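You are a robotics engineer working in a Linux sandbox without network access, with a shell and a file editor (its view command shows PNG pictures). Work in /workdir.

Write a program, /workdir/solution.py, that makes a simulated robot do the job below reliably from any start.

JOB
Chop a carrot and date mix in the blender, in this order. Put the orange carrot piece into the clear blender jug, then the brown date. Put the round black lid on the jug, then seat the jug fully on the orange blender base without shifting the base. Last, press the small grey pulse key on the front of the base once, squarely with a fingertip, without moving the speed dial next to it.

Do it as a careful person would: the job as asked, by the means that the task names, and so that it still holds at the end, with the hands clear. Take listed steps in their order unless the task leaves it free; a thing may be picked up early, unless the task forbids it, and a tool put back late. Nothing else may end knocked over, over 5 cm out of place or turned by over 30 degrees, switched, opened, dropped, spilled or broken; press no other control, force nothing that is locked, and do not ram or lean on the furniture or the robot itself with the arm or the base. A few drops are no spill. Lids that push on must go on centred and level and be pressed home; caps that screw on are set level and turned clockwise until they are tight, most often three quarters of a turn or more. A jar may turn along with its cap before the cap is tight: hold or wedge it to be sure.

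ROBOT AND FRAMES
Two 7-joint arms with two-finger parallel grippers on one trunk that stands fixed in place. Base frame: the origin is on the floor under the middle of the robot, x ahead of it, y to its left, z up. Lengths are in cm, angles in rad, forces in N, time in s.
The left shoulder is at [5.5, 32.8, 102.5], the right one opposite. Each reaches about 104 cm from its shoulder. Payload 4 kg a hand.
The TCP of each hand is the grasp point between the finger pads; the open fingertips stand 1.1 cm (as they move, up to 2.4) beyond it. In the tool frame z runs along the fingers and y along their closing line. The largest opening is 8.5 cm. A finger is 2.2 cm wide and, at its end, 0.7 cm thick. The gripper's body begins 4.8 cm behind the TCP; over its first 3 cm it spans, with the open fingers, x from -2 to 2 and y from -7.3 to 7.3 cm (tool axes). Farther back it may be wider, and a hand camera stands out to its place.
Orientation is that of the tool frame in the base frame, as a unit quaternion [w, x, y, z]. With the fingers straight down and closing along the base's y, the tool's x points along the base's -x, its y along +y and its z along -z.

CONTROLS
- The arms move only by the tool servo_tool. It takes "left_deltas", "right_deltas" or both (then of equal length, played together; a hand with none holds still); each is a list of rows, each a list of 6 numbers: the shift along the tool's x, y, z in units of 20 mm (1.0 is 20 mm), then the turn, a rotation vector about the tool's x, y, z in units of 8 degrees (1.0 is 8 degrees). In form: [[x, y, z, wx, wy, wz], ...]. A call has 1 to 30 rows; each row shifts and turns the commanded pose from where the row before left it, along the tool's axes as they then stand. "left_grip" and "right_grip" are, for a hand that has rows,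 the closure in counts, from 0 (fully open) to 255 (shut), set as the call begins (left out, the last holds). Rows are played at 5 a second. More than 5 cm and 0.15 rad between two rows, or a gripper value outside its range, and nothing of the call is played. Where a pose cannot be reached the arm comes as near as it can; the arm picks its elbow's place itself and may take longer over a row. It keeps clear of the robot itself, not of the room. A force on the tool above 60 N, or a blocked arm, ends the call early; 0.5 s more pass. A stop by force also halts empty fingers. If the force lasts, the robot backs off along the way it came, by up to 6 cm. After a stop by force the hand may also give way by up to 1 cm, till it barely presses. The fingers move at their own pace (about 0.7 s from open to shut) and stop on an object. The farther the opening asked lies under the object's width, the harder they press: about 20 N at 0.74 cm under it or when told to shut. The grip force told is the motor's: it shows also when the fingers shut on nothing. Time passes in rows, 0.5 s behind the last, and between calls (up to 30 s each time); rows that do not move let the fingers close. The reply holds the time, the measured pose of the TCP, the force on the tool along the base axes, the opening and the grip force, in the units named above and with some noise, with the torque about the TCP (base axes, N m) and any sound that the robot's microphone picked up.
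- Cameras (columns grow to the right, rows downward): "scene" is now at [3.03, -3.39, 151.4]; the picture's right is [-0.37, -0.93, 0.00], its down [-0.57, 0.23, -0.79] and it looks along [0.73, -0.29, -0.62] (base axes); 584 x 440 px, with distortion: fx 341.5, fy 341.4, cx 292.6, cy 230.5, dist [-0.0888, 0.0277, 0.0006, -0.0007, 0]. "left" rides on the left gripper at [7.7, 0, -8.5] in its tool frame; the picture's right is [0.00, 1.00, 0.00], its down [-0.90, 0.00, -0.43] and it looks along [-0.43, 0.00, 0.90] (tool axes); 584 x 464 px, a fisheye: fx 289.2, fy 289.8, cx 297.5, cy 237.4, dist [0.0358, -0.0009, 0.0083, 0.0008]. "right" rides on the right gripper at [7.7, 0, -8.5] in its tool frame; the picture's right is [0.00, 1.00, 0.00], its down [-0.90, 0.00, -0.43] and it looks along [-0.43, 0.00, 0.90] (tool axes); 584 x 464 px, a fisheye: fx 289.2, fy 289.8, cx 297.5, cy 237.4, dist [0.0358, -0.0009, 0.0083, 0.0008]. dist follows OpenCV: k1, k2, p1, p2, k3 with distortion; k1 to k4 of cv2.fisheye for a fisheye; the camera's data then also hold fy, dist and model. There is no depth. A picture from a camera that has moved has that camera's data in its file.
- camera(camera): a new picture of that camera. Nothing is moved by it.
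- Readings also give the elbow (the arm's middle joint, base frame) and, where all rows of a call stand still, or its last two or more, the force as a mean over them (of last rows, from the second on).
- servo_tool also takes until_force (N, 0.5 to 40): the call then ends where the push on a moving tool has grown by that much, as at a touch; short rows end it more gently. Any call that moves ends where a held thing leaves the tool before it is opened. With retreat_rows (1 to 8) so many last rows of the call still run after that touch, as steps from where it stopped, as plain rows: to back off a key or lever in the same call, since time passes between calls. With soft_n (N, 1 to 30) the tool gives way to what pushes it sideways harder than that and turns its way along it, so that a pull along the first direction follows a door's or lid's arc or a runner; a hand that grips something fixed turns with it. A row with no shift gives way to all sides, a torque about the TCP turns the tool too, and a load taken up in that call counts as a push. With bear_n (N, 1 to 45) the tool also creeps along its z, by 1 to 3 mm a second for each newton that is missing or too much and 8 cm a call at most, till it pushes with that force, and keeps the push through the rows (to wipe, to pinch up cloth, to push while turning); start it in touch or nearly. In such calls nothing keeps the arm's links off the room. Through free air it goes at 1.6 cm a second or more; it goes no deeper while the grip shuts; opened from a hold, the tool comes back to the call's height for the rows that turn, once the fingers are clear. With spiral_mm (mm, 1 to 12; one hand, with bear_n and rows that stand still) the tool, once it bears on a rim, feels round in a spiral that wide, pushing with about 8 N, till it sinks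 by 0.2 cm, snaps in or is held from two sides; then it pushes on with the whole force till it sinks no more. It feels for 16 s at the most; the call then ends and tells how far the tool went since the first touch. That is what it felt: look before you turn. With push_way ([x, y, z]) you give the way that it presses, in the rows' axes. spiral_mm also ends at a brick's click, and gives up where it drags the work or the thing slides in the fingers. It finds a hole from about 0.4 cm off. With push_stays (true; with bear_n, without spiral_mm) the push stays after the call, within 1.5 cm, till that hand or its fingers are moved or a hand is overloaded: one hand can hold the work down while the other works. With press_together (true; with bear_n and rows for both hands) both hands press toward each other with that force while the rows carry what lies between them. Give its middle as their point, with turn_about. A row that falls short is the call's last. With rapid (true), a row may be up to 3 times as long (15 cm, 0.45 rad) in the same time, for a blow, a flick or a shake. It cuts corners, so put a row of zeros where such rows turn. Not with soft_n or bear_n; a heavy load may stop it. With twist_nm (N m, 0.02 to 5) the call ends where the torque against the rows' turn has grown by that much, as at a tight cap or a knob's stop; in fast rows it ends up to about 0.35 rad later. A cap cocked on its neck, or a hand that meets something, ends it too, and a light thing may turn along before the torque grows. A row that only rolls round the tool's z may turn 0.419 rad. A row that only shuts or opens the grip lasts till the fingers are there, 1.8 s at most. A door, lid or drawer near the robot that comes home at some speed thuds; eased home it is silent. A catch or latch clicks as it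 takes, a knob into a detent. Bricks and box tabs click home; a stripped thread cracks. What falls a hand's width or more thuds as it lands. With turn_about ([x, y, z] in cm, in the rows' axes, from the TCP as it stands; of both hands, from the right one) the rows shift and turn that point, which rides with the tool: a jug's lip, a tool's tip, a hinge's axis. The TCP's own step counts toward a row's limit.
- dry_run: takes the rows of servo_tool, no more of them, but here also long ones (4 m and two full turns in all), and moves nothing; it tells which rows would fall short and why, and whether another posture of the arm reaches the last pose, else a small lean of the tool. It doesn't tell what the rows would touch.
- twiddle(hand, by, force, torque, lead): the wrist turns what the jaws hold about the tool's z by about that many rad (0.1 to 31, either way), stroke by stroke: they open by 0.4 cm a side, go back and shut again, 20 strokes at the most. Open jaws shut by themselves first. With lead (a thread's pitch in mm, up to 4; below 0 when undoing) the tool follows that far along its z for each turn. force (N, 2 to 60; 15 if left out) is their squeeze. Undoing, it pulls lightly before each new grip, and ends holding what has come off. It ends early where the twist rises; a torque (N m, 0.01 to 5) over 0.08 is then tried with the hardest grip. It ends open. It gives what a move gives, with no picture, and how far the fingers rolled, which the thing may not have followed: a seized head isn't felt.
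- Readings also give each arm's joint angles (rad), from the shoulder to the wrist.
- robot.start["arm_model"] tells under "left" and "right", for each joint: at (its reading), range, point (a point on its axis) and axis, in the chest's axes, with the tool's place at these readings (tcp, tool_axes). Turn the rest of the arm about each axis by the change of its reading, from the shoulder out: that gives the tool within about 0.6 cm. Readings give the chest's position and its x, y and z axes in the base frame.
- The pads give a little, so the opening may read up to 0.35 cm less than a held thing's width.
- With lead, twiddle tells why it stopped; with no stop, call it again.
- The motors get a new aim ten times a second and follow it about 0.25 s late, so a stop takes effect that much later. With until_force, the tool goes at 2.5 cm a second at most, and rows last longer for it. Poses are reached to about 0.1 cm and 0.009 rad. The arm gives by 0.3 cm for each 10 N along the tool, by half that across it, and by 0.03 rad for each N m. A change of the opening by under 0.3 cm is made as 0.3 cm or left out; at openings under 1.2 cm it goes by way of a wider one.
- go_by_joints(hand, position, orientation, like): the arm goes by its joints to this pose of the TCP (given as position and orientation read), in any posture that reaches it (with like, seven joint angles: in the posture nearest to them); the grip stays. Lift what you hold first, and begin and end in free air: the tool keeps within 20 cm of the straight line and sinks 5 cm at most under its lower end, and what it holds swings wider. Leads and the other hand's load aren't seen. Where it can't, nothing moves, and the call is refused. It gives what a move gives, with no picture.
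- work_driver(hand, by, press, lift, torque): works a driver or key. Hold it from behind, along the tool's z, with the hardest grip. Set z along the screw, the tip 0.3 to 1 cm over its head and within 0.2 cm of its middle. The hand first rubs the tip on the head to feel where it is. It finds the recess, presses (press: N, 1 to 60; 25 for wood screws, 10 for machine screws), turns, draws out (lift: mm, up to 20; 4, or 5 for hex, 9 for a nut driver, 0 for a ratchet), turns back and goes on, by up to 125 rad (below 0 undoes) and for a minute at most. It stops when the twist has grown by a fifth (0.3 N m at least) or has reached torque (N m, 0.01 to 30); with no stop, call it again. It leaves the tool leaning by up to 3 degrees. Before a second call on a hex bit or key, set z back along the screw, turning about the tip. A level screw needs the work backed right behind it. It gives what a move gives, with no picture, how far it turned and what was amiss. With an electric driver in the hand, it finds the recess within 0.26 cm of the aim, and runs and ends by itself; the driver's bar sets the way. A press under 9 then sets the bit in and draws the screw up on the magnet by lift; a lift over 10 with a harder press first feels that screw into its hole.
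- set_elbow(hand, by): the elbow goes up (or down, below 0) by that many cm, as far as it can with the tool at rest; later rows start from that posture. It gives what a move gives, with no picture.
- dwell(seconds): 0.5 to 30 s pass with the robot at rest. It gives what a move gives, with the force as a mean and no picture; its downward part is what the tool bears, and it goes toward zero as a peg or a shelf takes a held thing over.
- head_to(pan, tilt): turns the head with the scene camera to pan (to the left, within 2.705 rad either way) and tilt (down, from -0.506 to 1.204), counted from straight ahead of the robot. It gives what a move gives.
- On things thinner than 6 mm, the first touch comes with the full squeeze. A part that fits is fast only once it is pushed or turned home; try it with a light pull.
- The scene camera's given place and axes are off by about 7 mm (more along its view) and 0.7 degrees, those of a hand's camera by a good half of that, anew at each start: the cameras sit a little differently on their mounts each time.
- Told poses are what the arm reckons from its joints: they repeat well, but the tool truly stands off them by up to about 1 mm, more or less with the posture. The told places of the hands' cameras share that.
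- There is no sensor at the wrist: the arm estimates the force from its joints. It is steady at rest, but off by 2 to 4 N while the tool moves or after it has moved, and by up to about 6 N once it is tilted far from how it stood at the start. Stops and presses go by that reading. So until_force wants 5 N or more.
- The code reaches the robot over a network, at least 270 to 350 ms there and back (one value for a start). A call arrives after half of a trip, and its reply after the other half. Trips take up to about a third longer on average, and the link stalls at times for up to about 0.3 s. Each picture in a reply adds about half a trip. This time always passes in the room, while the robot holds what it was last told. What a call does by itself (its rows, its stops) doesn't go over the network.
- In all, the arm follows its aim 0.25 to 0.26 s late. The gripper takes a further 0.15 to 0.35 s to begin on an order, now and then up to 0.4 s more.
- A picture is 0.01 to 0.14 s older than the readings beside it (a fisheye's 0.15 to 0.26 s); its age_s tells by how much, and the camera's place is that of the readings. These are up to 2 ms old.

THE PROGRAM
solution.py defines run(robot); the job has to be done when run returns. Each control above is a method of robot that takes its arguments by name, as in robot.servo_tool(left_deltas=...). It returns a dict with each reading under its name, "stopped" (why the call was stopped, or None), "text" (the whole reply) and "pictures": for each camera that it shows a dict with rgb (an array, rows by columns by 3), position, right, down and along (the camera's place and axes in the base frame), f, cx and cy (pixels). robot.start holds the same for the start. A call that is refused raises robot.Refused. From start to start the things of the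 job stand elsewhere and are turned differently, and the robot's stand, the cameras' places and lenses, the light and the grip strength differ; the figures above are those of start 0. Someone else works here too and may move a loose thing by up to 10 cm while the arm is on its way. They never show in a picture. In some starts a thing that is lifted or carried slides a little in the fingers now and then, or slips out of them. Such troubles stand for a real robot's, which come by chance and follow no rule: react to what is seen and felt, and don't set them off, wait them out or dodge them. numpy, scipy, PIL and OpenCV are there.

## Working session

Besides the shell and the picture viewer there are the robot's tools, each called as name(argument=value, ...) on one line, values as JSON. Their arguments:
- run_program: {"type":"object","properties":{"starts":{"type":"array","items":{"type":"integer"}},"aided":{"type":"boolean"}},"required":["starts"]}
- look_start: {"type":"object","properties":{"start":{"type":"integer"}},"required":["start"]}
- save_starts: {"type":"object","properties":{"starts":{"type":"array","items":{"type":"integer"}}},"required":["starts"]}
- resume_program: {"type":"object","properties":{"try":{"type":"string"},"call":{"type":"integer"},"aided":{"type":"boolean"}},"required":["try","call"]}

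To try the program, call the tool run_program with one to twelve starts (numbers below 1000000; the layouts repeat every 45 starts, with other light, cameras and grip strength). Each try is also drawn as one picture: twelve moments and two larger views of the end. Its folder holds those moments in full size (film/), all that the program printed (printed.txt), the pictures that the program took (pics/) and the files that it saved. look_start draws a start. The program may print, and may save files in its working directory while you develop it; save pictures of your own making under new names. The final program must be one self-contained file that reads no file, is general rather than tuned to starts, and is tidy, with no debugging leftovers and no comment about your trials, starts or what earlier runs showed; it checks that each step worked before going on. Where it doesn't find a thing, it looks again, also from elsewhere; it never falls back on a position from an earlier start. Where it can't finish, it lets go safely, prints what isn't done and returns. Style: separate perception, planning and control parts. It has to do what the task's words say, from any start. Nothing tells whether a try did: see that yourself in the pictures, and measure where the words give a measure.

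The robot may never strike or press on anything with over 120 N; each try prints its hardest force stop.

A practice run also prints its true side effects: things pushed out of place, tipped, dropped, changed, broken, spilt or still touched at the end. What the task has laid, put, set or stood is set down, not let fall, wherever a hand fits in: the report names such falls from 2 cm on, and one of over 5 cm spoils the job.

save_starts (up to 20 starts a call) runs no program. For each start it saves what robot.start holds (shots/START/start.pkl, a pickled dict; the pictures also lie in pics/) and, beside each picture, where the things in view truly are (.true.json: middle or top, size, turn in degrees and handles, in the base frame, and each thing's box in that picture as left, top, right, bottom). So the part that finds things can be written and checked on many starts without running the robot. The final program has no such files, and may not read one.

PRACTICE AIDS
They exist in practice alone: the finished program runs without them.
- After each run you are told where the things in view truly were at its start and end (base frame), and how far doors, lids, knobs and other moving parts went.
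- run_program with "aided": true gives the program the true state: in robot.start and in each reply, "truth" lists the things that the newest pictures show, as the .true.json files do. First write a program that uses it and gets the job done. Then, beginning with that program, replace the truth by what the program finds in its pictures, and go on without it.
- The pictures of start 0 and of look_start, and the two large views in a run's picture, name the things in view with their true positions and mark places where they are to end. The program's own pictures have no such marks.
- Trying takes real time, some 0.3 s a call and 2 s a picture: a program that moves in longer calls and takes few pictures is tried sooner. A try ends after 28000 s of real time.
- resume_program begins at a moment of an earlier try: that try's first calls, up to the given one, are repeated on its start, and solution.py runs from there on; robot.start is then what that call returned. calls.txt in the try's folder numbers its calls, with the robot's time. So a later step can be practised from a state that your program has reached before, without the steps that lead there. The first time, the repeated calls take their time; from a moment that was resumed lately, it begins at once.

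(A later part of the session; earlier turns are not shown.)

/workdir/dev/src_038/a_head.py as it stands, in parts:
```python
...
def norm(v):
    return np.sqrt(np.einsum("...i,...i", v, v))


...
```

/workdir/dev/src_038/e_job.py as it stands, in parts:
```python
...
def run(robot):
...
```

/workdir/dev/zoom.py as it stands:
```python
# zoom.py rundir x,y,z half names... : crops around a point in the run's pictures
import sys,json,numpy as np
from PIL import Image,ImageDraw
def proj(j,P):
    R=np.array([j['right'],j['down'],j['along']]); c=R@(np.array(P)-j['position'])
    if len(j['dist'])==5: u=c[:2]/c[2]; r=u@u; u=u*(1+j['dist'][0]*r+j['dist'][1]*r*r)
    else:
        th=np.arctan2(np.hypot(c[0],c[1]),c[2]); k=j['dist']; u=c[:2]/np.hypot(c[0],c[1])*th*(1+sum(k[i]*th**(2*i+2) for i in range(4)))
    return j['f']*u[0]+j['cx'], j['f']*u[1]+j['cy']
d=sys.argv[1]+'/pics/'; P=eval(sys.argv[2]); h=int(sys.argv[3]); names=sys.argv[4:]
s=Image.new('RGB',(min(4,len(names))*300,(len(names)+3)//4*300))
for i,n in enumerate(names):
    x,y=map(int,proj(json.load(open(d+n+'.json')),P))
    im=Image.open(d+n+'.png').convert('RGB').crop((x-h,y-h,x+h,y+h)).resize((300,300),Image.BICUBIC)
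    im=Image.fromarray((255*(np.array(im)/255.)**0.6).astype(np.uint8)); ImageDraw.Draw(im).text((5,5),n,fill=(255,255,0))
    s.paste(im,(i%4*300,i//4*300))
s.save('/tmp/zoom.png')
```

run_program(starts=[700011,700123,700218,700337,700445,700556,700667,700778,700857,700912,701034,701152], aided=false)

```text
start 700011: the program ran to its end; ended at 264 s after 108 calls; force stops 0; side effects: none; picture: runs/038_start700011/film.png
truly, at the start (base frame, cm): carrot piece middle [31.2, 50.0, 86.3], turned -131.0 degrees; blender jar middle [68.0, 18.7, 97.5], turned -176.0 degrees; date middle [21.0, 55.1, 85.8], turned -104.0 degrees; blender lid middle [51.3, 35.5, 87.5], turned -131.0 degrees; blender jar mouth top [67.9, 21.0, 109.9], turned -176.0 degrees; blender drive top [96.2, 21.4, 101.5], turned -41.0 degrees; blender speed dial middle [87.2, 14.5, 95.7], turned to 0.0 degrees (shut 0.0, open 100.0); 20 litre water bottle middle [53.5, -36.3, 111.0], turned -131.0 degrees; dish liquid bottle middle [37.8, -45.1, 102.9], turned -101.0 degrees; steel table spoon middle [49.0, 55.6, 94.1], turned 49.0 degrees; steel table spoon middle [47.8, 61.7, 94.1], turned -23.0 degrees; cutlery basket middle [52.6, 59.7, 91.5], turned -131.0 degrees; steel table spoon middle [57.6, 60.8, 94.0], turned -167.0 degrees; steel table spoon middle [53.1, 64.8, 94.0], turned -95.0 degrees; 10 litre water bottle middle [75.6, -27.8, 108.0], turned -131.0 degrees; centrifugal juicer middle [71.6, 43.9, 102.9], turned -41.0 degrees
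truly, at the end (base frame, cm): carrot piece middle [98.5, 22.5, 105.7], turned 45.0 degrees; blender jar middle [95.1, 19.3, 114.0], turned 161.0 degrees; date middle [97.2, 25.1, 104.2], turned 158.0 degrees; blender lid middle [95.9, 21.5, 127.8], turned -145.0 degrees; blender drive top [96.2, 21.4, 101.5], turned -41.0 degrees; blender pulse key middle [92.3, 10.9, 96.4], slid to -0.0 (shut 0.0, open 0.4); blender speed dial middle [87.2, 14.5, 95.7], turned to 0.0 degrees (shut 0.0, open 100.0); 20 litre water bottle middle [53.5, -36.3, 111.0], turned -131.0 degrees; dish liquid bottle middle [37.8, -45.1, 102.9], turned -101.0 degrees; juicer switch middle [74.2, 34.0, 91.5], turned to -0.0 degrees (shut 0.0, open 44.0); centrifugal juicer middle [71.6, 43.9, 102.9], turned -41.0 degrees; blender beater middle [95.8, 21.4, 104.5], turned to 1958.7 degrees (shut 0.0, open 360.0); blender middle [96.1, 21.3, 93.9], turned -41.0 degrees; 10 litre water bottle middle [75.6, -27.8, 108.0], turned -131.0 degrees; steel table spoon middle [49.0, 55.6, 94.1], turned 49.0 degrees; deep plastic bowl middle [65.9, -58.5, 115.4], turned -131.0 degrees
truly, parts that move: blender speed dial turns from 0 (shut) to 100 (open) degrees: 0 at the start, 0 to 0 on the way, 0 at the end; juicer switch turns from 0 (shut) to 44 (open) degrees: -0 at the start, -0 to -0 on the way, -0 at the end; blender beater turns from 0 (shut) to 360 (open) degrees: -0 at the start, -30.9 to 1962.6 on the way, 1958.7 at the end; blender pulse key slides from 0 (shut) to 4 (open) mm: -0 at the start, -0 to 4 on the way, -0 at the end; tin low cupboard door turns from 0 (shut) to 100 (open) degrees: 0 at the start, 0 to 0 on the way, 0 at the end
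Done.

start 700123: the program ran to its end; ended at 317 s after 132 calls; force stops 0; side effects: none; picture: runs/038_start700123/film.png
truly, at the start (base frame, cm): carrot piece middle [58.9, 3.1, 86.3], turned -178.0 degrees; blender jar middle [61.0, -45.1, 97.5], turned 137.0 degrees; date middle [64.4, 10.0, 85.8], turned 58.0 degrees; blender lid middle [61.9, -21.5, 87.5], turned -178.0 degrees; blender jar mouth top [62.5, -43.5, 109.9], turned 137.0 degrees; blender beater middle [62.5, -43.5, 88.0], turned to -0.0 degrees (shut 0.0, open 360.0); faceted water tumbler middle [69.3, 41.4, 93.8], turned -178.0 degrees; faceted water tumbler middle [71.3, 51.2, 93.8], turned -178.0 degrees; faceted water tumbler middle [78.0, 36.5, 93.8], turned -178.0 degrees; juicer switch middle [76.4, -39.2, 91.5], turned to -0.0 degrees (shut 0.0, open 44.0)
truly, at the end (base frame, cm): carrot piece middle [83.5, -66.8, 105.0], turned -73.0 degrees; blender jar middle [80.3, -65.2, 114.0], turned 114.0 degrees; date middle [82.0, -61.3, 104.2], turned 48.0 degrees; blender lid middle [82.4, -64.1, 127.9], turned 144.0 degrees; blender pulse key middle [71.7, -68.2, 96.4], slid to -0.0 (shut 0.0, open 0.4); blender speed dial middle [70.9, -62.1, 95.7], turned to 0.0 degrees (shut 0.0, open 100.0); juicer switch middle [76.4, -39.2, 91.5], turned to -0.0 degrees (shut 0.0, open 44.0); centrifugal juicer middle [81.9, -30.6, 102.9], turned -88.0 degrees; blender beater middle [82.3, -64.3, 104.5], turned to 119.1 degrees (shut 0.0, open 360.0); centrifugal juicer plug middle [100.6, -20.4, 114.0], turned -88.0 degrees; faceted water tumbler middle [69.3, 41.4, 93.8], turned -178.0 degrees; blender middle [82.0, -63.9, 93.9], turned -88.0 degrees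; steel table spoon middle [79.0, -11.0, 94.1], turned 74.0 degrees; steel table spoon middle [75.1, -6.1, 94.1], turned 2.0 degrees; steel table spoon middle [84.7, -8.9, 94.0], turned 146.0 degrees; faceted water tumbler middle [71.3, 51.2, 93.8], turned -178.0 degrees
truly, parts that move: blender beater turns from 0 (shut) to 360 (open) degrees: -0 at the start, -0 to 121.5 on the way, 119.1 at the end; juicer switch turns from 0 (shut) to 44 (open) degrees: -0 at the start, -0 to -0 on the way, -0 at the end; blender speed dial turns from 0 (shut) to 100 (open) degrees: 0 at the start, 0 to 0 on the way, 0 at the end; blender pulse key slides from 0 (shut) to 4 (open) mm: -0 at the start, -0 to 4 on the way, -0 at the end; tin low cupboard door turns from 0 (shut) to 100 (open) degrees: 0 at the start, 0 to 0 on the way, 0 at the end
Done.

start 700218: the program ran to its end; ended at 323 s after 132 calls; force stops 0; side effects: none; picture: runs/038_start700218/film.png
truly, at the start (base frame, cm): carrot piece middle [56.4, 7.7, 86.3], turned -178.0 degrees; blender jar middle [59.1, -40.5, 97.5], turned 137.0 degrees; date middle [62.8, 2.8, 85.8], turned -69.0 degrees; blender lid middle [57.2, -13.5, 87.5], turned -91.0 degrees; blender jar mouth top [60.6, -38.8, 109.9], turned 137.0 degrees; blender drive top [80.4, -59.1, 101.5], turned -88.0 degrees; blender beater middle [60.6, -38.8, 88.0], turned to -0.0 degrees (shut 0.0, open 360.0); faceted water tumbler middle [66.5, 46.2, 93.8], turned -178.0 degrees; faceted water tumbler middle [68.4, 56.0, 93.8], turned -178.0 degrees; faceted water tumbler middle [75.2, 41.3, 93.8], turned -178.0 degrees; juicer switch middle [74.4, -34.4, 91.5], turned to -0.0 degrees (shut 0.0, open 44.0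); 20 litre water bottle middle [9.2, -67.8, 111.0], turned -178.0 degrees
truly, at the end (base frame, cm): carrot piece middle [81.8, -61.3, 105.0], turned -64.0 degrees; blender jar middle [78.4, -59.9, 114.0], turned 116.0 degrees; date middle [78.9, -56.7, 104.1], turned 53.0 degrees; blender lid middle [80.6, -59.0, 127.8], turned -107.0 degrees; blender drive top [80.4, -59.1, 101.5], turned -88.0 degrees; blender pulse key middle [70.1, -63.5, 96.4], slid to -0.0 (shut 0.0, open 0.4); blender speed dial middle [69.2, -57.3, 95.7], turned to 0.0 degrees (shut 0.0, open 100.0); blender beater middle [80.4, -58.9, 104.5], turned to -59.1 degrees (shut 0.0, open 360.0); 10 litre water bottle middle [30.6, -78.0, 108.0], turned -178.0 degrees; small pail middle [74.2, -80.3, 103.0], turned -178.0 degrees; faceted water tumbler middle [66.5, 46.2, 93.8], turned -178.0 degrees; blender middle [80.3, -59.1, 93.9], turned -88.0 degrees; milk powder tin middle [74.2, -80.3, 90.7], turned -128.0 degrees; faceted water tumbler middle [68.4, 56.0, 93.8], turned -178.0 degrees; juicer switch middle [74.4, -34.4, 91.5], turned to -0.0 degrees (shut 0.0, open 44.0); faceted water tumbler middle [75.2, 41.3, 93.8], turned -178.0 degrees
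truly, parts that move: blender beater turns from 0 (shut) to 360 (open) degrees: -0 at the start, -68.7 to -0 on the way, -59.1 at the end; juicer switch turns from 0 (shut) to 44 (open) degrees: -0 at the start, -0 to -0 on the way, -0 at the end; blender speed dial turns from 0 (shut) to 100 (open) degrees: 0 at the start, 0 to 0 on the way, 0 at the end; blender pulse key slides from 0 (shut) to 4 (open) mm: -0 at the start, -0 to 4 on the way, -0 at the end; tin low cupboard door turns from 0 (shut) to 100 (open) degrees: 0 at the start, 0 to 0 on the way, 0 at the end
Done.

start 700337: the program ran to its end; ended at 284 s after 116 calls; force stops 0; side effects: none; picture: runs/038_start700337/film.png
truly, at the start (base frame, cm): carrot piece middle [29.8, 51.0, 86.3], turned -133.0 degrees; blender jar middle [65.9, 19.0, 97.5], turned -178.0 degrees; date middle [43.2, 47.0, 85.8], turned -154.0 degrees; blender lid middle [49.5, 36.1, 87.5], turned -133.0 degrees; blender jar mouth top [65.8, 21.2, 109.9], turned -178.0 degrees; blender drive top [94.1, 21.0, 101.5], turned -43.0 degrees; blender speed dial middle [84.9, 14.3, 95.7], turned to 0.0 degrees (shut 0.0, open 100.0); 10 litre water bottle middle [72.5, -27.7, 108.0], turned -133.0 degrees; 20 litre water bottle middle [50.2, -35.7, 111.0], turned -133.0 degrees; steel table spoon middle [47.7, 56.3, 94.1], turned 48.0 degrees; steel table spoon middle [53.9, 55.7, 94.1], turned 119.0 degrees; steel table spoon middle [46.6, 62.4, 94.1], turned -24.0 degrees; cutlery basket middle [51.3, 60.2, 91.5], turned -133.0 degrees; steel table spoon middle [56.4, 61.3, 94.0], turned -169.0 degrees; deep plastic bowl middle [62.1, -58.2, 115.4], turned -133.0 degrees; dish liquid bottle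 middle [34.3, -44.2, 102.9], turned -103.0 degrees
truly, at the end (base frame, cm): carrot piece middle [92.8, 23.7, 105.0], turned -64.0 degrees; blender jar middle [94.1, 18.8, 114.0], turned -173.0 degrees; date middle [97.5, 22.2, 104.0], turned 97.0 degrees; blender lid middle [93.7, 21.2, 127.8], turned -120.0 degrees; blender drive top [94.1, 21.0, 101.5], turned -43.0 degrees; blender pulse key middle [89.9, 10.6, 96.4], slid to -0.0 (shut 0.0, open 0.4); blender speed dial middle [84.9, 14.3, 95.7], turned to 0.0 degrees (shut 0.0, open 100.0); 10 litre water bottle middle [72.5, -27.7, 108.0], turned -133.0 degrees; 20 litre water bottle middle [50.2, -35.7, 111.0], turned -133.0 degrees; blender beater middle [93.8, 21.0, 104.5], turned to 2565.6 degrees (shut 0.0, open 360.0); juicer switch middle [72.4, 34.1, 91.5], turned to -0.0 degrees (shut 0.0, open 44.0); centrifugal juicer middle [70.0, 44.1, 102.9], turned -43.0 degrees; blender middle [94.0, 21.0, 93.9], turned -43.0 degrees; deep plastic bowl middle [62.1, -58.2, 115.4], turned -133.0 degrees; dish liquid bottle middle [34.3, -44.2, 102.9], turned -103.0 degrees; two-tier dish rack middle [62.1, -58.2, 102.6], turned -133.0 degrees
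truly, parts that move: blender speed dial turns from 0 (shut) to 100 (open) degrees: 0 at the start, 0 to 0 on the way, 0 at the end; juicer switch turns from 0 (shut) to 44 (open) degrees: -0 at the start, -0 to -0 on the way, -0 at the end; blender beater turns from 0 (shut) to 360 (open) degrees: -0 at the start, -18.5 to 2566.2 on the way, 2565.6 at the end; blender pulse key slides from 0 (shut) to 4 (open) mm: -0 at the start, -0 to 4 on the way, -0 at the end
Done.

start 700445: the program ran to its end; ended at 297 s after 119 calls; force stops 0; side effects: none; picture: runs/038_start700445/film.png
truly, at the start (base frame, cm): carrot piece middle [54.8, 13.2, 86.3], turned -174.0 degrees; blender jar middle [60.4, -34.8, 97.5], turned 141.0 degrees; date middle [62.9, 6.2, 85.8], turned -140.0 degrees; blender lid middle [59.6, -11.1, 87.5], turned -174.0 degrees; blender jar mouth top [61.8, -33.0, 109.9], turned 141.0 degrees; blender drive top [82.8, -52.0, 101.5], turned -84.0 degrees; blender speed dial middle [71.5, -51.0, 95.7], turned to 0.0 degrees (shut 0.0, open 100.0); blender beater middle [61.8, -33.0, 88.0], turned to -0.0 degrees (shut 0.0, open 360.0); faceted water tumbler middle [62.4, 52.1, 93.8], turned -174.0 degrees; 20 litre water bottle middle [12.3, -65.2, 111.0], turned -174.0 degrees; faceted water tumbler middle [71.5, 47.9, 93.8], turned -174.0 degrees; 10 litre water bottle middle [34.3, -74.0, 108.0], turned -174.0 degrees; faceted water tumbler middle [63.7, 62.1, 93.8], turned -174.0 degrees; juicer switch middle [75.3, -27.8, 91.5], turned to -0.0 degrees (shut 0.0, open 44.0)
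truly, at the end (base frame, cm): carrot piece middle [84.9, -53.8, 105.0], turned -38.0 degrees; blender jar middle [81.6, -53.7, 114.0], turned 143.0 degrees; date middle [86.5, -50.3, 104.1], turned -63.0 degrees; blender lid middle [83.0, -51.7, 127.8], turned 174.0 degrees; blender jar mouth top [82.9, -51.9, 126.5], turned 143.0 degrees; blender drive top [82.8, -52.0, 101.5], turned -84.0 degrees; blender pulse key middle [72.8, -57.1, 96.4], slid to -0.0 (shut 0.0, open 0.4); blender speed dial middle [71.5, -51.0, 95.7], turned to 0.0 degrees (shut 0.0, open 100.0); juicer switch middle [75.3, -27.8, 91.5], turned to -0.0 degrees (shut 0.0, open 44.0); blender beater middle [82.9, -51.9, 104.5], turned to -64.1 degrees (shut 0.0, open 360.0); faceted water tumbler middle [62.4, 52.1, 93.8], turned -174.0 degrees; centrifugal juicer middle [80.2, -18.8, 102.9], turned -84.0 degrees; blender middle [82.7, -52.0, 93.9], turned -84.0 degrees; faceted water tumbler middle [71.5, 47.9, 93.8], turned -174.0 degrees; faceted water tumbler middle [63.7, 62.1, 93.8], turned -174.0 degrees; small pail middle [78.0, -73.6, 103.0], turned -174.0 degrees
truly, parts that move: blender speed dial turns from 0 (shut) to 100 (open) degrees: 0 at the start, 0 to 0 on the way, 0 at the end; blender beater turns from 0 (shut) to 360 (open) degrees: -0 at the start, -65.6 to -0 on the way, -64.1 at the end; juicer switch turns from 0 (shut) to 44 (open) degrees: -0 at the start, -0 to -0 on the way, -0 at the end; tin low cupboard door turns from 0 (shut) to 100 (open) degrees: 0 at the start, 0 to 0 on the way, 0 at the end; blender pulse key slides from 0 (shut) to 4 (open) mm: -0 at the start, -0 to 4 on the way, -0 at the end
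Done.

start 700556: the program ran to its end; ended at 357 s after 142 calls; force stops 0; side effects: none; picture: runs/038_start700556/film.png
truly, at the start (base frame, cm): carrot piece middle [60.1, -0.4, 86.3], turned 174.0 degrees; blender jar middle [55.7, -48.5, 97.5], turned 129.0 degrees; date middle [70.7, 4.7, 85.8], turned -83.0 degrees; blender lid middle [59.8, -25.2, 87.5], turned 174.0 degrees; blender pulse key middle [63.2, -72.8, 96.4], slid to -0.0 (shut 0.0, open 0.4); blender beater middle [57.4, -47.1, 88.0], turned to -0.0 degrees (shut 0.0, open 360.0); juicer switch middle [71.8, -44.7, 91.5], turned to -0.0 degrees (shut 0.0, open 44.0); faceted water tumbler middle [75.7, 36.1, 93.8], turned 174.0 degrees
truly, at the end (base frame, cm): carrot piece middle [72.0, -68.0, 105.0], turned -33.0 degrees; blender jar middle [72.1, -70.5, 114.0], turned 109.0 degrees; date middle [71.3, -72.5, 104.4], turned -52.0 degrees; blender lid middle [74.3, -69.8, 127.9], turned 144.0 degrees; blender drive top [74.1, -70.0, 101.5], turned -96.0 degrees; blender pulse key middle [63.2, -72.8, 96.4], slid to -0.0 (shut 0.0, open 0.4); blender speed dial middle [63.2, -66.6, 95.7], turned to 0.0 degrees (shut 0.0, open 100.0); blender beater middle [74.2, -69.8, 104.5], turned to 2853.4 degrees (shut 0.0, open 360.0); small pail middle [64.8, -90.1, 103.0], turned 174.0 degrees; 10 litre water bottle middle [22.0, -81.4, 108.0], turned 174.0 degrees; blender middle [74.0, -70.0, 93.9], turned -96.0 degrees; milk powder tin middle [64.8, -90.1, 90.7], turned -136.0 degrees; faceted water tumbler middle [75.7, 36.1, 93.8], turned 174.0 degrees
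truly, parts that move: blender pulse key slides from 0 (shut) to 4 (open) mm: -0 at the start, -0 to 4 on the way, -0 at the end; blender beater turns from 0 (shut) to 360 (open) degrees: -0 at the start, -40.2 to 2856.1 on the way, 2853.4 at the end; juicer switch turns from 0 (shut) to 44 (open) degrees: -0 at the start, -0 to -0 on the way, -0 at the end; blender speed dial turns from 0 (shut) to 100 (open) degrees: 0 at the start, 0 to 0 on the way, 0 at the end
Trouble: the fingers missed the date.
Trouble: the date slipped out of the fingers.
Done.

start 700667: the program ran to its end; ended at 324 s after 127 calls; force stops 0; side effects: none; picture: runs/038_start700667/film.png
truly, at the start (base frame, cm): carrot piece middle [57.1, 4.2, 86.3], turned 177.0 degrees; blender jar middle [55.2, -44.0, 97.5], turned 132.0 degrees; date middle [53.6, -7.5, 85.8], turned -9.0 degrees; blender lid middle [58.1, -20.6, 87.5], turned 177.0 degrees; blender beater middle [56.9, -42.5, 88.0], turned to -0.0 degrees (shut 0.0, open 360.0); faceted water tumbler middle [70.7, 41.5, 93.8], turned 177.0 degrees; juicer switch middle [71.1, -39.4, 91.5], turned to -0.0 degrees (shut 0.0, open 44.0); faceted water tumbler middle [73.5, 51.1, 93.8], turned 177.0 degrees
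truly, at the end (base frame, cm): carrot piece middle [75.0, -61.3, 105.0], turned -98.0 degrees; blender jar middle [72.5, -65.0, 114.0], turned 113.0 degrees; date middle [78.6, -63.5, 105.3], turned -24.0 degrees; blender lid middle [74.8, -64.1, 127.8], turned 148.0 degrees; blender drive top [74.7, -64.5, 101.5], turned -93.0 degrees; blender pulse key middle [64.0, -68.0, 96.4], slid to -0.0 (shut 0.0, open 0.4); blender speed dial middle [63.7, -61.7, 95.7], turned to 0.0 degrees (shut 0.0, open 100.0); blender beater middle [74.6, -64.1, 104.5], turned to 85.1 degrees (shut 0.0, open 360.0); small pail middle [66.6, -85.1, 103.0], turned 177.0 degrees; 10 litre water bottle middle [23.4, -78.8, 108.0], turned 177.0 degrees; blender middle [74.6, -64.5, 93.9], turned -93.0 degrees; faceted water tumbler middle [70.7, 41.5, 93.8], turned 177.0 degrees; milk powder tin middle [66.6, -85.1, 90.7], turned -133.0 degrees; faceted water tumbler middle [73.5, 51.1, 93.8], turned 177.0 degrees; juicer switch middle [71.1, -39.4, 91.5], turned to -0.0 degrees (shut 0.0, open 44.0)
truly, parts that move: blender beater turns from 0 (shut) to 360 (open) degrees: -0 at the start, -0 to 87.7 on the way, 85.1 at the end; juicer switch turns from 0 (shut) to 44 (open) degrees: -0 at the start, -0 to -0 on the way, -0 at the end; blender speed dial turns from 0 (shut) to 100 (open) degrees: 0 at the start, 0 to 0 on the way, 0 at the end; blender pulse key slides from 0 (shut) to 4 (open) mm: -0 at the start, -0 to 4 on the way, -0 at the end; tin low cupboard door turns from 0 (shut) to 100 (open) degrees: 0 at the start, 0 to 0 on the way, 0 at the end
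Done.

start 700778: the program ran to its end; ended at 348 s after 138 calls; force stops 0; side effects: none; picture: runs/038_start700778/film.png
truly, at the start (base frame, cm): carrot piece middle [57.4, -2.9, 86.3], turned 177.0 degrees; blender jar middle [55.8, -51.2, 97.5], turned 132.0 degrees; date middle [56.5, 4.8, 85.8], turned 52.0 degrees; blender lid middle [58.5, -27.7, 87.5], turned 177.0 degrees; blender pulse key middle [64.7, -75.0, 96.4], slid to -0.0 (shut 0.0, open 0.4); blender speed dial middle [64.4, -68.8, 95.7], turned to 0.0 degrees (shut 0.0, open 100.0); blender beater middle [57.5, -49.6, 88.0], turned to -0.0 degrees (shut 0.0, open 360.0); faceted water tumbler middle [70.8, 34.5, 93.8], turned 177.0 degrees; faceted water tumbler middle [73.5, 44.1, 93.8], turned 177.0 degrees; juicer switch middle [71.6, -46.5, 91.5], turned to -0.0 degrees (shut 0.0, open 44.0); steel table spoon middle [72.9, -13.3, 94.1], turned -3.0 degrees; steel table spoon middle [76.4, -18.5, 94.1], turned 69.0 degrees
truly, at the end (base frame, cm): carrot piece middle [77.4, -72.6, 105.0], turned 172.0 degrees; blender jar middle [72.8, -72.4, 114.0], turned 113.0 degrees; date middle [73.1, -74.9, 104.2], turned -39.0 degrees; blender lid middle [74.8, -71.5, 127.9], turned 148.0 degrees; blender drive top [75.4, -71.5, 101.5], turned -93.0 degrees; blender pulse key middle [64.7, -75.0, 96.4], slid to -0.0 (shut 0.0, open 0.4); blender speed dial middle [64.4, -68.8, 95.7], turned to 0.0 degrees (shut 0.0, open 100.0); blender beater middle [74.9, -71.5, 104.5], turned to 3757.0 degrees (shut 0.0, open 360.0); small pail middle [67.4, -92.2, 103.0], turned 177.0 degrees; 10 litre water bottle middle [24.1, -86.0, 108.0], turned 177.0 degrees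; faceted water tumbler middle [70.8, 34.5, 93.8], turned 177.0 degrees; blender middle [75.3, -71.5, 93.9], turned -93.0 degrees; milk powder tin middle [67.4, -92.2, 90.7], turned -133.0 degrees; faceted water tumbler middle [73.5, 44.1, 93.8], turned 177.0 degrees; juicer switch middle [71.6, -46.5, 91.5], turned to -0.0 degrees (shut 0.0, open 44.0)
truly, parts that move: blender pulse key slides from 0 (shut) to 4 (open) mm: -0 at the start, -0 to 4 on the way, -0 at the end; blender speed dial turns from 0 (shut) to 100 (open) degrees: 0 at the start, 0 to 0 on the way, 0 at the end; blender beater turns from 0 (shut) to 360 (open) degrees: -0 at the start, -67.3 to 3759.7 on the way, 3757 at the end; juicer switch turns from 0 (shut) to 44 (open) degrees: -0 at the start, -0 to -0 on the way, -0 at the end
Done.

start 700857: the program ran to its end; ended at 301 s after 119 calls; force stops 0; side effects: none; picture: runs/038_start700857/film.png
truly, at the start (base frame, cm): carrot piece middle [34.9, 43.6, 86.3], turned -138.0 degrees; blender jar middle [67.9, 8.4, 97.5], turned 177.0 degrees; date middle [42.8, 47.5, 85.8], turned -160.0 degrees; blender lid middle [53.2, 26.9, 87.5], turned -138.0 degrees; blender jar mouth top [68.0, 10.6, 109.9], turned 177.0 degrees; blender drive top [96.2, 7.9, 101.5], turned -48.0 degrees; blender speed dial middle [86.5, 2.0, 95.7], turned to 0.0 degrees (shut 0.0, open 100.0); 20 litre water bottle middle [47.4, -44.7, 111.0], turned -138.0 degrees; steel table spoon middle [53.2, 47.2, 94.1], turned 42.0 degrees; 10 litre water bottle middle [70.3, -38.7, 108.0], turned -138.0 degrees; steel table spoon middle [52.6, 53.4, 94.1], turned -30.0 degrees; steel table spoon middle [59.4, 46.0, 94.1],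 turned 114.0 degrees; cutlery basket middle [57.2, 50.8, 91.5], turned -138.0 degrees; steel table spoon middle [58.3, 55.8, 94.0], turned -102.0 degrees; steel table spoon middle [62.3, 51.3, 94.0], turned -174.0 degrees; dish liquid bottle middle [30.8, -51.7, 102.9], turned -108.0 degrees
truly, at the end (base frame, cm): carrot piece middle [94.0, 6.4, 105.0], turned 46.0 degrees; blender jar middle [94.6, 6.0, 114.0], turned 144.0 degrees; date middle [99.0, 9.9, 104.2], turned -51.0 degrees; blender lid middle [95.9, 8.0, 127.8], turned -175.0 degrees; blender jar mouth top [95.9, 7.9, 126.5], turned 144.0 degrees; blender pulse key middle [91.2, -2.1, 96.4], slid to -0.0 (shut 0.0, open 0.4); blender speed dial middle [86.5, 2.0, 95.7], turned to 0.0 degrees (shut 0.0, open 100.0); juicer switch middle [75.8, 22.9, 91.5], turned to -0.0 degrees (shut 0.0, open 44.0); blender beater middle [95.9, 7.9, 104.5], turned to 183.6 degrees (shut 0.0, open 360.0); centrifugal juicer middle [74.3, 33.0, 102.9], turned -48.0 degrees; blender middle [96.2, 7.8, 93.9], turned -48.0 degrees; steel table spoon middle [59.4, 46.0, 94.1], turned 114.0 degrees; steel table spoon middle [53.2, 47.2, 94.1], turned 42.0 degrees; small pail middle [105.2, -12.4, 103.0], turned -138.0 degrees; steel table spoon middle [62.3, 51.3, 94.0], turned -174.0 degrees
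truly, parts that move: blender speed dial turns from 0 (shut) to 100 (open) degrees: 0 at the start, 0 to 0 on the way, 0 at the end; tin low cupboard door turns from 0 (shut) to 100 (open) degrees: 0 at the start, 0 to 0 on the way, 0 at the end; juicer switch turns from 0 (shut) to 44 (open) degrees: -0 at the start, -0 to -0 on the way, -0 at the end; blender beater turns from 0 (shut) to 360 (open) degrees: -0 at the start, -0 to 186.3 on the way, 183.6 at the end; blender pulse key slides from 0 (shut) to 4 (open) mm: -0 at the start, -0 to 4 on the way, -0 at the end
Done.

start 700912: the program ran to its end; ended at 342 s after 145 calls; force stops 0; side effects: blender lid was dropped, not set down; picture: runs/038_start700912/film.png
truly, at the start (base frame, cm): carrot piece middle [56.1, 7.0, 86.3], turned -180.0 degrees; blender jar middle [57.1, -41.3, 97.5], turned 135.0 degrees; date middle [63.1, 1.3, 85.8], turned 110.0 degrees; blender lid middle [57.0, -15.1, 87.5], turned -93.0 degrees; blender jar mouth top [58.7, -39.7, 109.9], turned 135.0 degrees; blender pulse key middle [67.3, -64.7, 96.4], slid to -0.0 (shut 0.0, open 0.4); blender speed dial middle [66.6, -58.5, 95.7], turned to 0.0 degrees (shut 0.0, open 100.0); blender beater middle [58.7, -39.7, 88.0], turned to -0.0 degrees (shut 0.0, open 360.0); juicer switch middle [72.6, -35.8, 91.5], turned to -0.0 degrees (shut 0.0, open 44.0); centrifugal juicer middle [78.3, -27.3, 102.9], turned -90.0 degrees; faceted water tumbler middle [67.5, 45.0, 93.8], turned -180.0 degrees; steel table spoon middle [75.9, -7.6, 94.1], turned 72.0 degrees; steel table spoon middle [72.2, -2.6, 94.1], turned 0.0 degrees; faceted water tumbler middle [69.7, 54.8, 93.8], turned -180.0 degrees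; faceted water tumbler middle [76.1, 39.9, 93.8], turned -180.0 degrees; blender middle [77.7, -60.6, 93.9], turned -90.0 degrees
truly, at the end (base frame, cm): carrot piece middle [61.2, -39.5, 88.5], turned -177.0 degrees; blender jar middle [57.1, -41.3, 97.5], turned 135.0 degrees; date middle [62.8, -38.9, 89.9], turned -80.0 degrees; blender lid middle [59.4, 7.4, 87.6], turned 75.0 degrees; blender jar mouth top [58.7, -39.7, 109.9], turned 135.0 degrees; blender drive top [77.8, -60.6, 101.5], turned -90.0 degrees; blender pulse key middle [67.3, -64.7, 96.4], slid to -0.0 (shut 0.0, open 0.4); blender speed dial middle [66.6, -58.5, 95.7], turned to 0.0 degrees (shut 0.0, open 100.0); steel table spoon middle [72.2, -2.6, 94.1], turned 0.0 degrees; steel table spoon middle [75.9, 2.4, 94.1], turned -72.0 degrees; cutlery basket middle [77.5, -2.6, 91.5], turned -180.0 degrees; steel table spoon middle [75.9, -7.6, 94.1], turned 72.0 degrees; steel table spoon middle [81.7, 0.4, 94.0], turned -144.0 degrees; steel table spoon middle [81.7, -5.6, 94.0], turned 144.0 degrees; faceted water tumbler middle [76.1, 39.9, 93.8], turned -180.0 degrees; faceted water tumbler middle [67.5, 45.0, 93.8], turned -180.0 degrees
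truly, parts that move: blender pulse key slides from 0 (shut) to 4 (open) mm: -0 at the start, -0 to -0 on the way, -0 at the end; blender speed dial turns from 0 (shut) to 100 (open) degrees: 0 at the start, 0 to 0 on the way, 0 at the end; blender beater turns from 0 (shut) to 360 (open) degrees: -0 at the start, -27.7 to -0 on the way, -27.7 at the end; juicer switch turns from 0 (shut) to 44 (open) degrees: -0 at the start, -0 to -0 on the way, -0 at the end; tin low cupboard door turns from 0 (shut) to 100 (open) degrees: 0 at the start, 0 to 0 on the way, 0 at the end
Trouble: the lid slipped out of the fingers.
Trouble: the lid was not found.
Trouble: the lid was not found.
Trouble: the lid was not found.
Trouble: the lid was not found.
Trouble: the lid was not found.
Trouble: the lid was not found.
Trouble: the lid was not found.
Not done: put the lid on; seat the jug on the base; press the pulse key; take the hand away.

start 701034: the program ran to its end; ended at 302 s after 121 calls; force stops 0; side effects: none; picture: runs/038_start701034/film.png
truly, at the start (base frame, cm): carrot piece middle [60.2, 4.3, 86.3], turned -178.0 degrees; blender jar middle [62.7, -43.9, 97.5], turned 137.0 degrees; date middle [58.5, 12.1, 85.8], turned 85.0 degrees; blender lid middle [63.5, -20.3, 87.5], turned -178.0 degrees; blender jar mouth top [64.2, -42.3, 109.9], turned 137.0 degrees; blender drive top [84.0, -62.6, 101.5], turned -88.0 degrees; blender beater middle [64.2, -42.3, 88.0], turned to -0.0 degrees (shut 0.0, open 360.0); faceted water tumbler middle [70.4, 42.7, 93.8], turned -178.0 degrees; faceted water tumbler middle [72.3, 52.5, 93.8], turned -178.0 degrees
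truly, at the end (base frame, cm): carrot piece middle [84.7, -64.9, 105.0], turned -72.0 degrees; blender jar middle [82.4, -64.0, 114.0], turned 141.0 degrees; date middle [84.8, -59.3, 104.3], turned 23.0 degrees; blender lid middle [83.9, -62.2, 127.8], turned 156.0 degrees; blender jar mouth top [83.8, -62.3, 126.5], turned 141.0 degrees; blender drive top [84.0, -62.6, 101.5], turned -88.0 degrees; blender pulse key middle [73.6, -67.0, 96.4], slid to -0.0 (shut 0.0, open 0.4); blender speed dial middle [72.8, -60.8, 95.7], turned to 0.0 degrees (shut 0.0, open 100.0); juicer switch middle [78.1, -37.9, 91.5], turned to -0.0 degrees (shut 0.0, open 44.0); centrifugal juicer middle [83.5, -29.3, 102.9], turned -88.0 degrees; blender beater middle [83.8, -62.3, 104.5], turned to 76.5 degrees (shut 0.0, open 360.0); steel table spoon middle [76.5, -4.8, 94.1], turned 2.0 degrees; blender middle [83.9, -62.6, 93.9], turned -88.0 degrees; steel table spoon middle [86.2, -7.5, 94.0], turned 146.0 degrees; centrifugal juicer plug middle [102.1, -18.9, 114.0], turned -88.0 degrees; faceted water tumbler middle [70.4, 42.7, 93.8], turned -178.0 degrees
truly, parts that move: blender beater turns from 0 (shut) to 360 (open) degrees: -0 at the start, -0 to 78.5 on the way, 76.5 at the end; juicer switch turns from 0 (shut) to 44 (open) degrees: -0 at the start, -0 to -0 on the way, -0 at the end; blender speed dial turns from 0 (shut) to 100 (open) degrees: 0 at the start, 0 to 0 on the way, 0 at the end; blender pulse key slides from 0 (shut) to 4 (open) mm: -0 at the start, -0 to 4 on the way, -0 at the end; tin low cupboard door turns from 0 (shut) to 100 (open) degrees: 0 at the start, 0 to 0 on the way, 0 at the end
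Trouble: the lid slipped out of the fingers.
Done.

start 701152: the program ran to its end; ended at 314 s after 132 calls; force stops 0; side effects: none; picture: runs/038_start701152/film.png
truly, at the start (base frame, cm): carrot piece middle [58.0, 9.1, 86.3], turned -178.0 degrees; blender jar middle [60.5, -39.2, 97.5], turned 137.0 degrees; date middle [66.8, 2.7, 85.8], turned 133.0 degrees; blender lid middle [61.3, -15.5, 87.5], turned -178.0 degrees; blender jar mouth top [62.1, -37.5, 109.9], turned 137.0 degrees; blender drive top [81.9, -57.8, 101.5], turned -88.0 degrees; blender beater middle [62.1, -37.5, 88.0], turned to -0.0 degrees (shut 0.0, open 360.0); faceted water tumbler middle [68.1, 47.5, 93.8], turned -178.0 degrees; 20 litre water bottle middle [10.6, -66.4, 111.0], turned -178.0 degrees; juicer switch middle [75.9, -33.1, 91.5], turned to -0.0 degrees (shut 0.0, open 44.0); faceted water tumbler middle [70.0, 57.3, 93.8], turned -178.0 degrees; 10 litre water bottle middle [32.0, -76.6, 108.0], turned -178.0 degrees; faceted water tumbler middle [76.8, 42.6, 93.8], turned -178.0 degrees
truly, at the end (base frame, cm): carrot piece middle [82.7, -55.1, 105.0], turned 67.0 degrees; blender jar middle [80.4, -59.4, 114.0], turned 140.0 degrees; date middle [84.8, -59.9, 104.0], turned 56.0 degrees; blender lid middle [82.0, -57.6, 127.8], turned 170.0 degrees; blender drive top [81.9, -57.8, 101.5], turned -88.0 degrees; blender pulse key middle [71.5, -62.2, 96.4], slid to -0.0 (shut 0.0, open 0.4); blender speed dial middle [70.7, -56.0, 95.7], turned to 0.0 degrees (shut 0.0, open 100.0); blender beater middle [81.9, -57.7, 104.5], turned to 41.2 degrees (shut 0.0, open 360.0); small pail middle [75.6, -79.0, 103.0], turned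 -178.0 degrees; 10 litre water bottle middle [32.0, -76.6, 108.0], turned -178.0 degrees; blender middle [81.8, -57.8, 93.9], turned -88.0 degrees; faceted water tumbler middle [68.1, 47.5, 93.8], turned -178.0 degrees; milk powder tin middle [75.6, -79.0, 90.7], turned -128.0 degrees; juicer switch middle [75.9, -33.1, 91.5], turned to -0.0 degrees (shut 0.0, open 44.0); faceted water tumbler middle [70.0, 57.3, 93.8], turned -178.0 degrees; faceted water tumbler middle [76.8, 42.6, 93.8], turned -178.0 degrees
truly, parts that move: blender beater turns from 0 (shut) to 360 (open) degrees: -0 at the start, -25.6 to 43.8 on the way, 41.2 at the end; juicer switch turns from 0 (shut) to 44 (open) degrees: -0 at the start, -0 to -0 on the way, -0 at the end; blender speed dial turns from 0 (shut) to 100 (open) degrees: 0 at the start, 0 to 0 on the way, 0 at the end; blender pulse key slides from 0 (shut) to 4 (open) mm: -0 at the start, -0 to 4 on the way, -0 at the end; tin low cupboard door turns from 0 (shut) to 100 (open) degrees: 0 at the start, 0 to 0 on the way, 0 at the end
Done.
```

```bash
cd /workdir
ls runs/038_start700912/pics | grep png | sed 's/.png//' | head -24 | tr '\n' ' '; echo; sed -n 36,52p runs/038_start700912/calls.txt | tr '\n' ';'; ls runs/038_start700912/film | tr '\n' ' '
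python - <<'EOF'
import glob,json,numpy as np,subprocess
d='runs/038_start700912'; P=np.array([59.4,7.4,87.6]); L=[]
for f in sorted(glob.glob(d+'/pics/*t.json')):
    n=f.split('/')[-1][:-5]; j=json.load(open(f)); v=P-j['position']
    if int(n[:3])>60 and v@j['along']/np.linalg.norm(v)>0.8: L.append((-v[2]/np.linalg.norm(v),n))
L.sort(); subprocess.run(['python','dev/zoom.py',d,'59.4,7.4,87.6','130']+[n for _,n in L[:2]+L[-2:]])
EOF
```

```text
000_left 000_right 000_scene 006_scene 007_right 015_right 023_right 026_right 030_right 035_right 046_right 049_right 053_right 057_right 062_right 063_scene 064_right 070_right 077_right 082_right 083_scene 086_right 089_right 090_scene 
36 93.9 s camera;37 97.0 s servo_tool;38 99.6 s servo_tool;39 99.9 s camera;40 103.4 s servo_tool;41 106.5 s servo_tool;42 106.8 s camera;43 110.2 s servo_tool;44 112.8 s servo_tool;45 115.2 s servo_tool;46 115.5 s camera;47 116.7 s camera;48 117.9 s camera;49 122.1 s servo_tool;50 124.7 s servo_tool;51 127.3 s servo_tool;52 129.9 s servo_tool;00_0s.png 01_22s.png 02_51s.png 03_87s.png 04_113s.png 05_143s.png 06_164s.png 07_193s.png 08_217s.png 09_264s.png 10_295s.png 11_342s.png 
```

View /tmp/zoom.png

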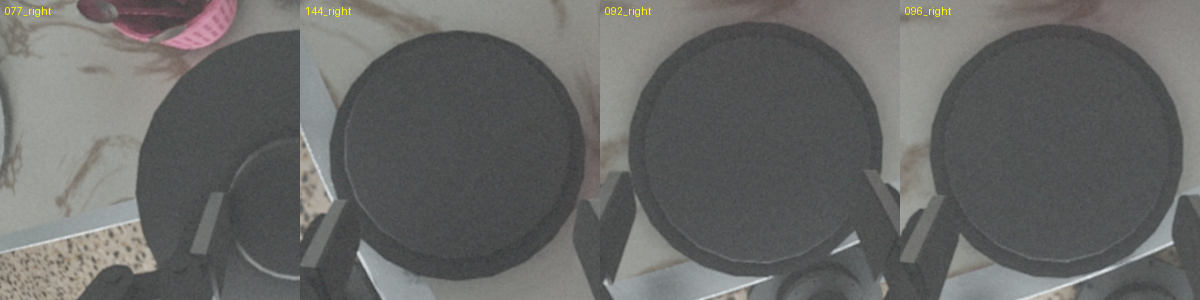

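```bash
cd /workdir && sed -n 1,100p src/b2_shapes.py; grep -n "def hand_balls" -A22 src/*.py | cut -d- -f3- ; grep -n "def tool_pose" -A6 src/*.py | cut -d- -f3-; grep -n "def fingertip" -A4 src/*.py | cut -d- -f3-; grep -n "class Pose" -A75 src/a_head.py | grep -E "def |tilt|yaw" | cut -c1-150
```

```text
# ======================================================================================
# Perception: the shapes of the things
# ======================================================================================

OPEN_GRIPPER = straight_edges(mirrored([
    [(-1.10, 4.26, 0.44), (-1.10, 4.26, -2.37), (0, -1, 0)], [(0.58, 4.26, 1.05), (-0.86, 4.26, 1.03), (0, -1, 1)],
    [(1.08, 4.45, 0.67), (1.08, 4.84, 0.71), (0, 0, 1)], [(1.21, 7.29, -4.80), (1.21, 7.02, -6.90), (0, 1, 0)],
    [(0.83, 3.15, -4.67), (0.83, 2.33, -5.63), (0, -1, 1)], [(1.71, 3.82, -5.77), (1.70, 2.88, -6.86), (0, 1, -1)],
    [(1.03, 0.76, -4.92), (1.03, 1.51, -4.91), (0, 0, 1)], [(1.04, 0.14, -5.09), (1.04, 0.63, -4.95), (0, 0, 1)],
    [(0.82, 1.76, -5.11), (0.83, 2.17, -5.38), (0, 1, 1)], [(0.70, 5.59, -0.17), (0.71, 5.59, -1.87), (0, 1, 0)]]), 0.2)

# Each thing's frame has its origin in the middle of its underside. Round parts are given by radius and heights.
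# The jug's x points to its handle; the base's x points from its front to its back.
LID_DISC = (7.93, 1.2, 2.45)
KNOB_RADIUS = 2.85
JUG_FOOT = (5.17, 0.0, 2.25)
JUG_FLOOR_RADIUS, JUG_SHADOW_RADIUS = 4.9, 6.5
JUG_WALL = ((4.97, 2.0), (7.47, 25.0))
JUG_HANDLE = ((7.6, 22.5), (9.2, 22.5), (10.3, 21.85), (10.6, 20.6), (10.6, 11.0), (9.8, 9.8), (6.8, 9.05))
HANDLE_RADIUS = 0.75
JUG_WEIGHT, JUG_MIDDLE = 7.3, (0.8, 0.0, 12.0)
BASE_RING = (5.97, 6.34, 16.6, 18.1)
BASE_FOOT = (9.64, 9.73, 4.93)
# Each side of the control panel: where it meets the body (x, distance out) and its front edge (x, distance out).
PANEL_TOP = ((-8.45, 14.48), (-9.2, 14.55))
PANEL_BOTTOM = ((-9.4, -7.15), (-9.61, -7.2))
PANEL_SIDE = ((-9.19, 6.03), (-9.62, 5.85))
KEY_FACE = (-10.85, -4.0, 11.5)
KEY_RADIUS = 0.77
CARROT_HALF = np.array([2.75, 1.5, 1.45])
DATE_HALF = np.array([1.75, 0.8, 0.75])
PIECES = {"carrot": CARROT_HALF, "date": DATE_HALF}
LID_ON_JUG = Pose(UP * 23.8)
JUG_ON_BASE = Pose(UP * BASE_RING[2])

ROUND = heading(np.arange(48) * np.pi / 24)


def circle_edges(radius, height, lighter, **more):
    return Edges(ROUND * radius + UP * np.asarray(height)[..., None], np.cross(UP, ROUND), lighter, **more)


def facing(eye, radius):
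    """How far the eye stands outside each point of an upright round wall."""
    return (eye * ROUND).sum(-1) - radius


def lid_outline(eye):
    radius, low, high = LID_DISC
    return circle_edges(radius, np.where((facing(eye, radius) > 0) == (eye[..., 2] > low), low, high), ROUND)


def overhead(eye):
    return norm(eye[..., :2]) < 0.4 * eye[..., 2]


def foot_outline(eye, lidded=False):
    """The jug's foot is darker than the counter; seen through the mouth, it is lighter than the shadow around it."""
    radius, low, high = JUG_FOOT
    through_mouth = overhead(eye) & (not lidded)
    return (circle_edges(radius, np.where(facing(eye, radius) > 0, low, high), ROUND, shown=~through_mouth)
            + circle_edges(radius, high, UP, shown=facing(eye, radius) > 0.3 * eye[..., 2])
            + circle_edges(JUG_FLOOR_RADIUS, high, -ROUND, shown=through_mouth))


def shadow_outline(eye):
    return circle_edges(JUG_SHADOW_RADIUS, JUG_FOOT[2], ROUND, shown=overhead(eye))


def wall_outline(eye):
    (low_radius, low), (high_radius, high) = JUG_WALL
    share = np.tile(np.linspace(0.05, 0.9, 12), 2)[:, None]
    radius_at_eye = low_radius + (high_radius - low_radius) * (eye[..., 2] - low) / (high - low)
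    cosine = radius_at_eye / np.maximum(norm(eye[..., :2]), 1e-6)
    out = heading(bearing(eye) + np.repeat([-1, 1], 12) * np.arccos(np.clip(cosine, -1, 1)))
    bottom, top = out * low_radius + UP * low, out * high_radius + UP * high
    return Edges(bottom + share * (top - bottom), unit(top - bottom), -out, cosine < 0.85)


def rim_outline(eye):
    radius, height = JUG_WALL[1]
    return circle_edges(radius, height, -ROUND, shown=facing(eye, radius) < 0)


def handle_outline(eye):
    corners = np.insert(JUG_HANDLE, 1, 0, axis=1)
    pieces = [(a + (k + 0.5) / count * (b - a), unit(b - a))
              for a, b, count in zip(corners, corners[1:], (2, 2, 2, 12, 2, 4)) for k in range(count)]
    middle, along = np.array(pieces * 2).transpose(1, 0, 2)
    to_eye = eye - middle
    to_eye = to_eye - along * (to_eye * along).sum(-1, keepdims=True)
    out = np.cross(along, unit(to_eye)) * np.repeat([-1, 1], len(pieces))[:, None]
    return Edges(middle + HANDLE_RADIUS * out, along, -out, norm(to_eye) > 0.3 * norm(eye - middle))


def base_outline(eye):
    inner, outer, floor, top = BASE_RING
    front, side, height = BASE_FOOT
    toward = (unit(eye * [1, 1, 0]) * ROUND).sum(-1)
    floor_shows = 2 * inner * np.abs(toward) * (eye[..., 2] - top) > 2.5 * norm(eye[..., :2])
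src/a_head.py:219:def hand_balls(opening):
    """Balls (x, y, z, radius in the tool frame) that cover the fingers, gripper, camera and wrist."""
    half, tip = opening / 2, fingertip(opening)
    side = [(0, half + 0.4, tip - 1.1, 1.1), (0, half + 0.6, tip - 2.8, 1.3), (0, half + 1.5, tip - 5.4, 1.9),
            (0, 3.7 + 0.45 * half, -6.0, 2.0), (0, 4.4 + 0.2 * half, -8.0, 2.1), (0, 1.8, -7.0, 2.3),
            (8.2, 0.9, -10.0, 2.1), (-4.0, 0.9, -10.2, 2.3), (6.2, 2.8, -15.8, 2.5)]
    middle = [(0, 0, z, 4.3) for z in (-12.5, -16.0, -19.5, -23.0, -27.0)] + [(6.2, 0, -15.8, 2.5)]
    return np.array(side + [(x, -y, z, r) for x, y, z, r in side] + middle)


class Chain:
    """Kinematics of one arm, for many postures at once."""

    def __init__(self, start, side):
        model = start["arm_model"][side]
        chest = Pose(np.array(start["chest position"]), np.array(start["chest axes"]).T)
        self.at = np.array(model["at"])
        self.low, self.high = np.array(model["range"]).T
        self.points = chest.at(model["point"])
        self.axes = unit(np.array(model["axis"]) @ chest.R.T)
        self.tool = chest @ Pose(np.array(model["tcp"]), turn(turn_vector(np.array(model["tool_axes"]).T)))
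        self.skew = np.array([np.cross(np.eye(3), axis) for axis in self.axes])
        self.shoulder = self.points[1]
src/a_head.py:132:def tool_pose(p, yaw, pitch, roll=0.0):
    """Fingers pointing to the heading yaw, pitch below level; at roll 0 the camera is on top."""
    z = np.cos(pitch) * heading(yaw) - np.sin(pitch) * UP
    x = np.sin(pitch) * heading(yaw) + np.cos(pitch) * UP
    return Pose(np.array(p, float), np.column_stack([x, np.cross(z, x), z]) @ turn(UP * roll))


src/a_head.py:214:def fingertip(opening):
    """How far the fingertips stand beyond the TCP."""
    return 2.45 - 1.35 * (max(opening, 0) / FULL_OPENING) ** 2.3


77-    def upright(p, yaw=0.0):
78-        return Pose(np.array(p, float), turn(UP * yaw))
80-    def __matmul__(self, other):
83-    def at(self, local):
86-    def local(self, points):
89-    def inverse(self):
92-    def shifted(self, by):
95-    def at_height(self, height):
98-    def back(self, distance):
101-    def turned(self, rotvec, about):
105-    def angle_to(self, other):
108-    def gap_to(self, other, lever):
112-    def steps_to(self, other, step, turn_step):
119-    def steps_along(self, poses, step):
124-    def yaw(self):
128-    def tilt(self):
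132-def tool_pose(p, yaw, pitch, roll=0.0):
133-    """Fingers pointing to the heading yaw, pitch below level; at roll 0 the camera is on top."""
134-    z = np.cos(pitch) * heading(yaw) - np.sin(pitch) * UP
135-    x = np.sin(pitch) * heading(yaw) + np.cos(pitch) * UP
```

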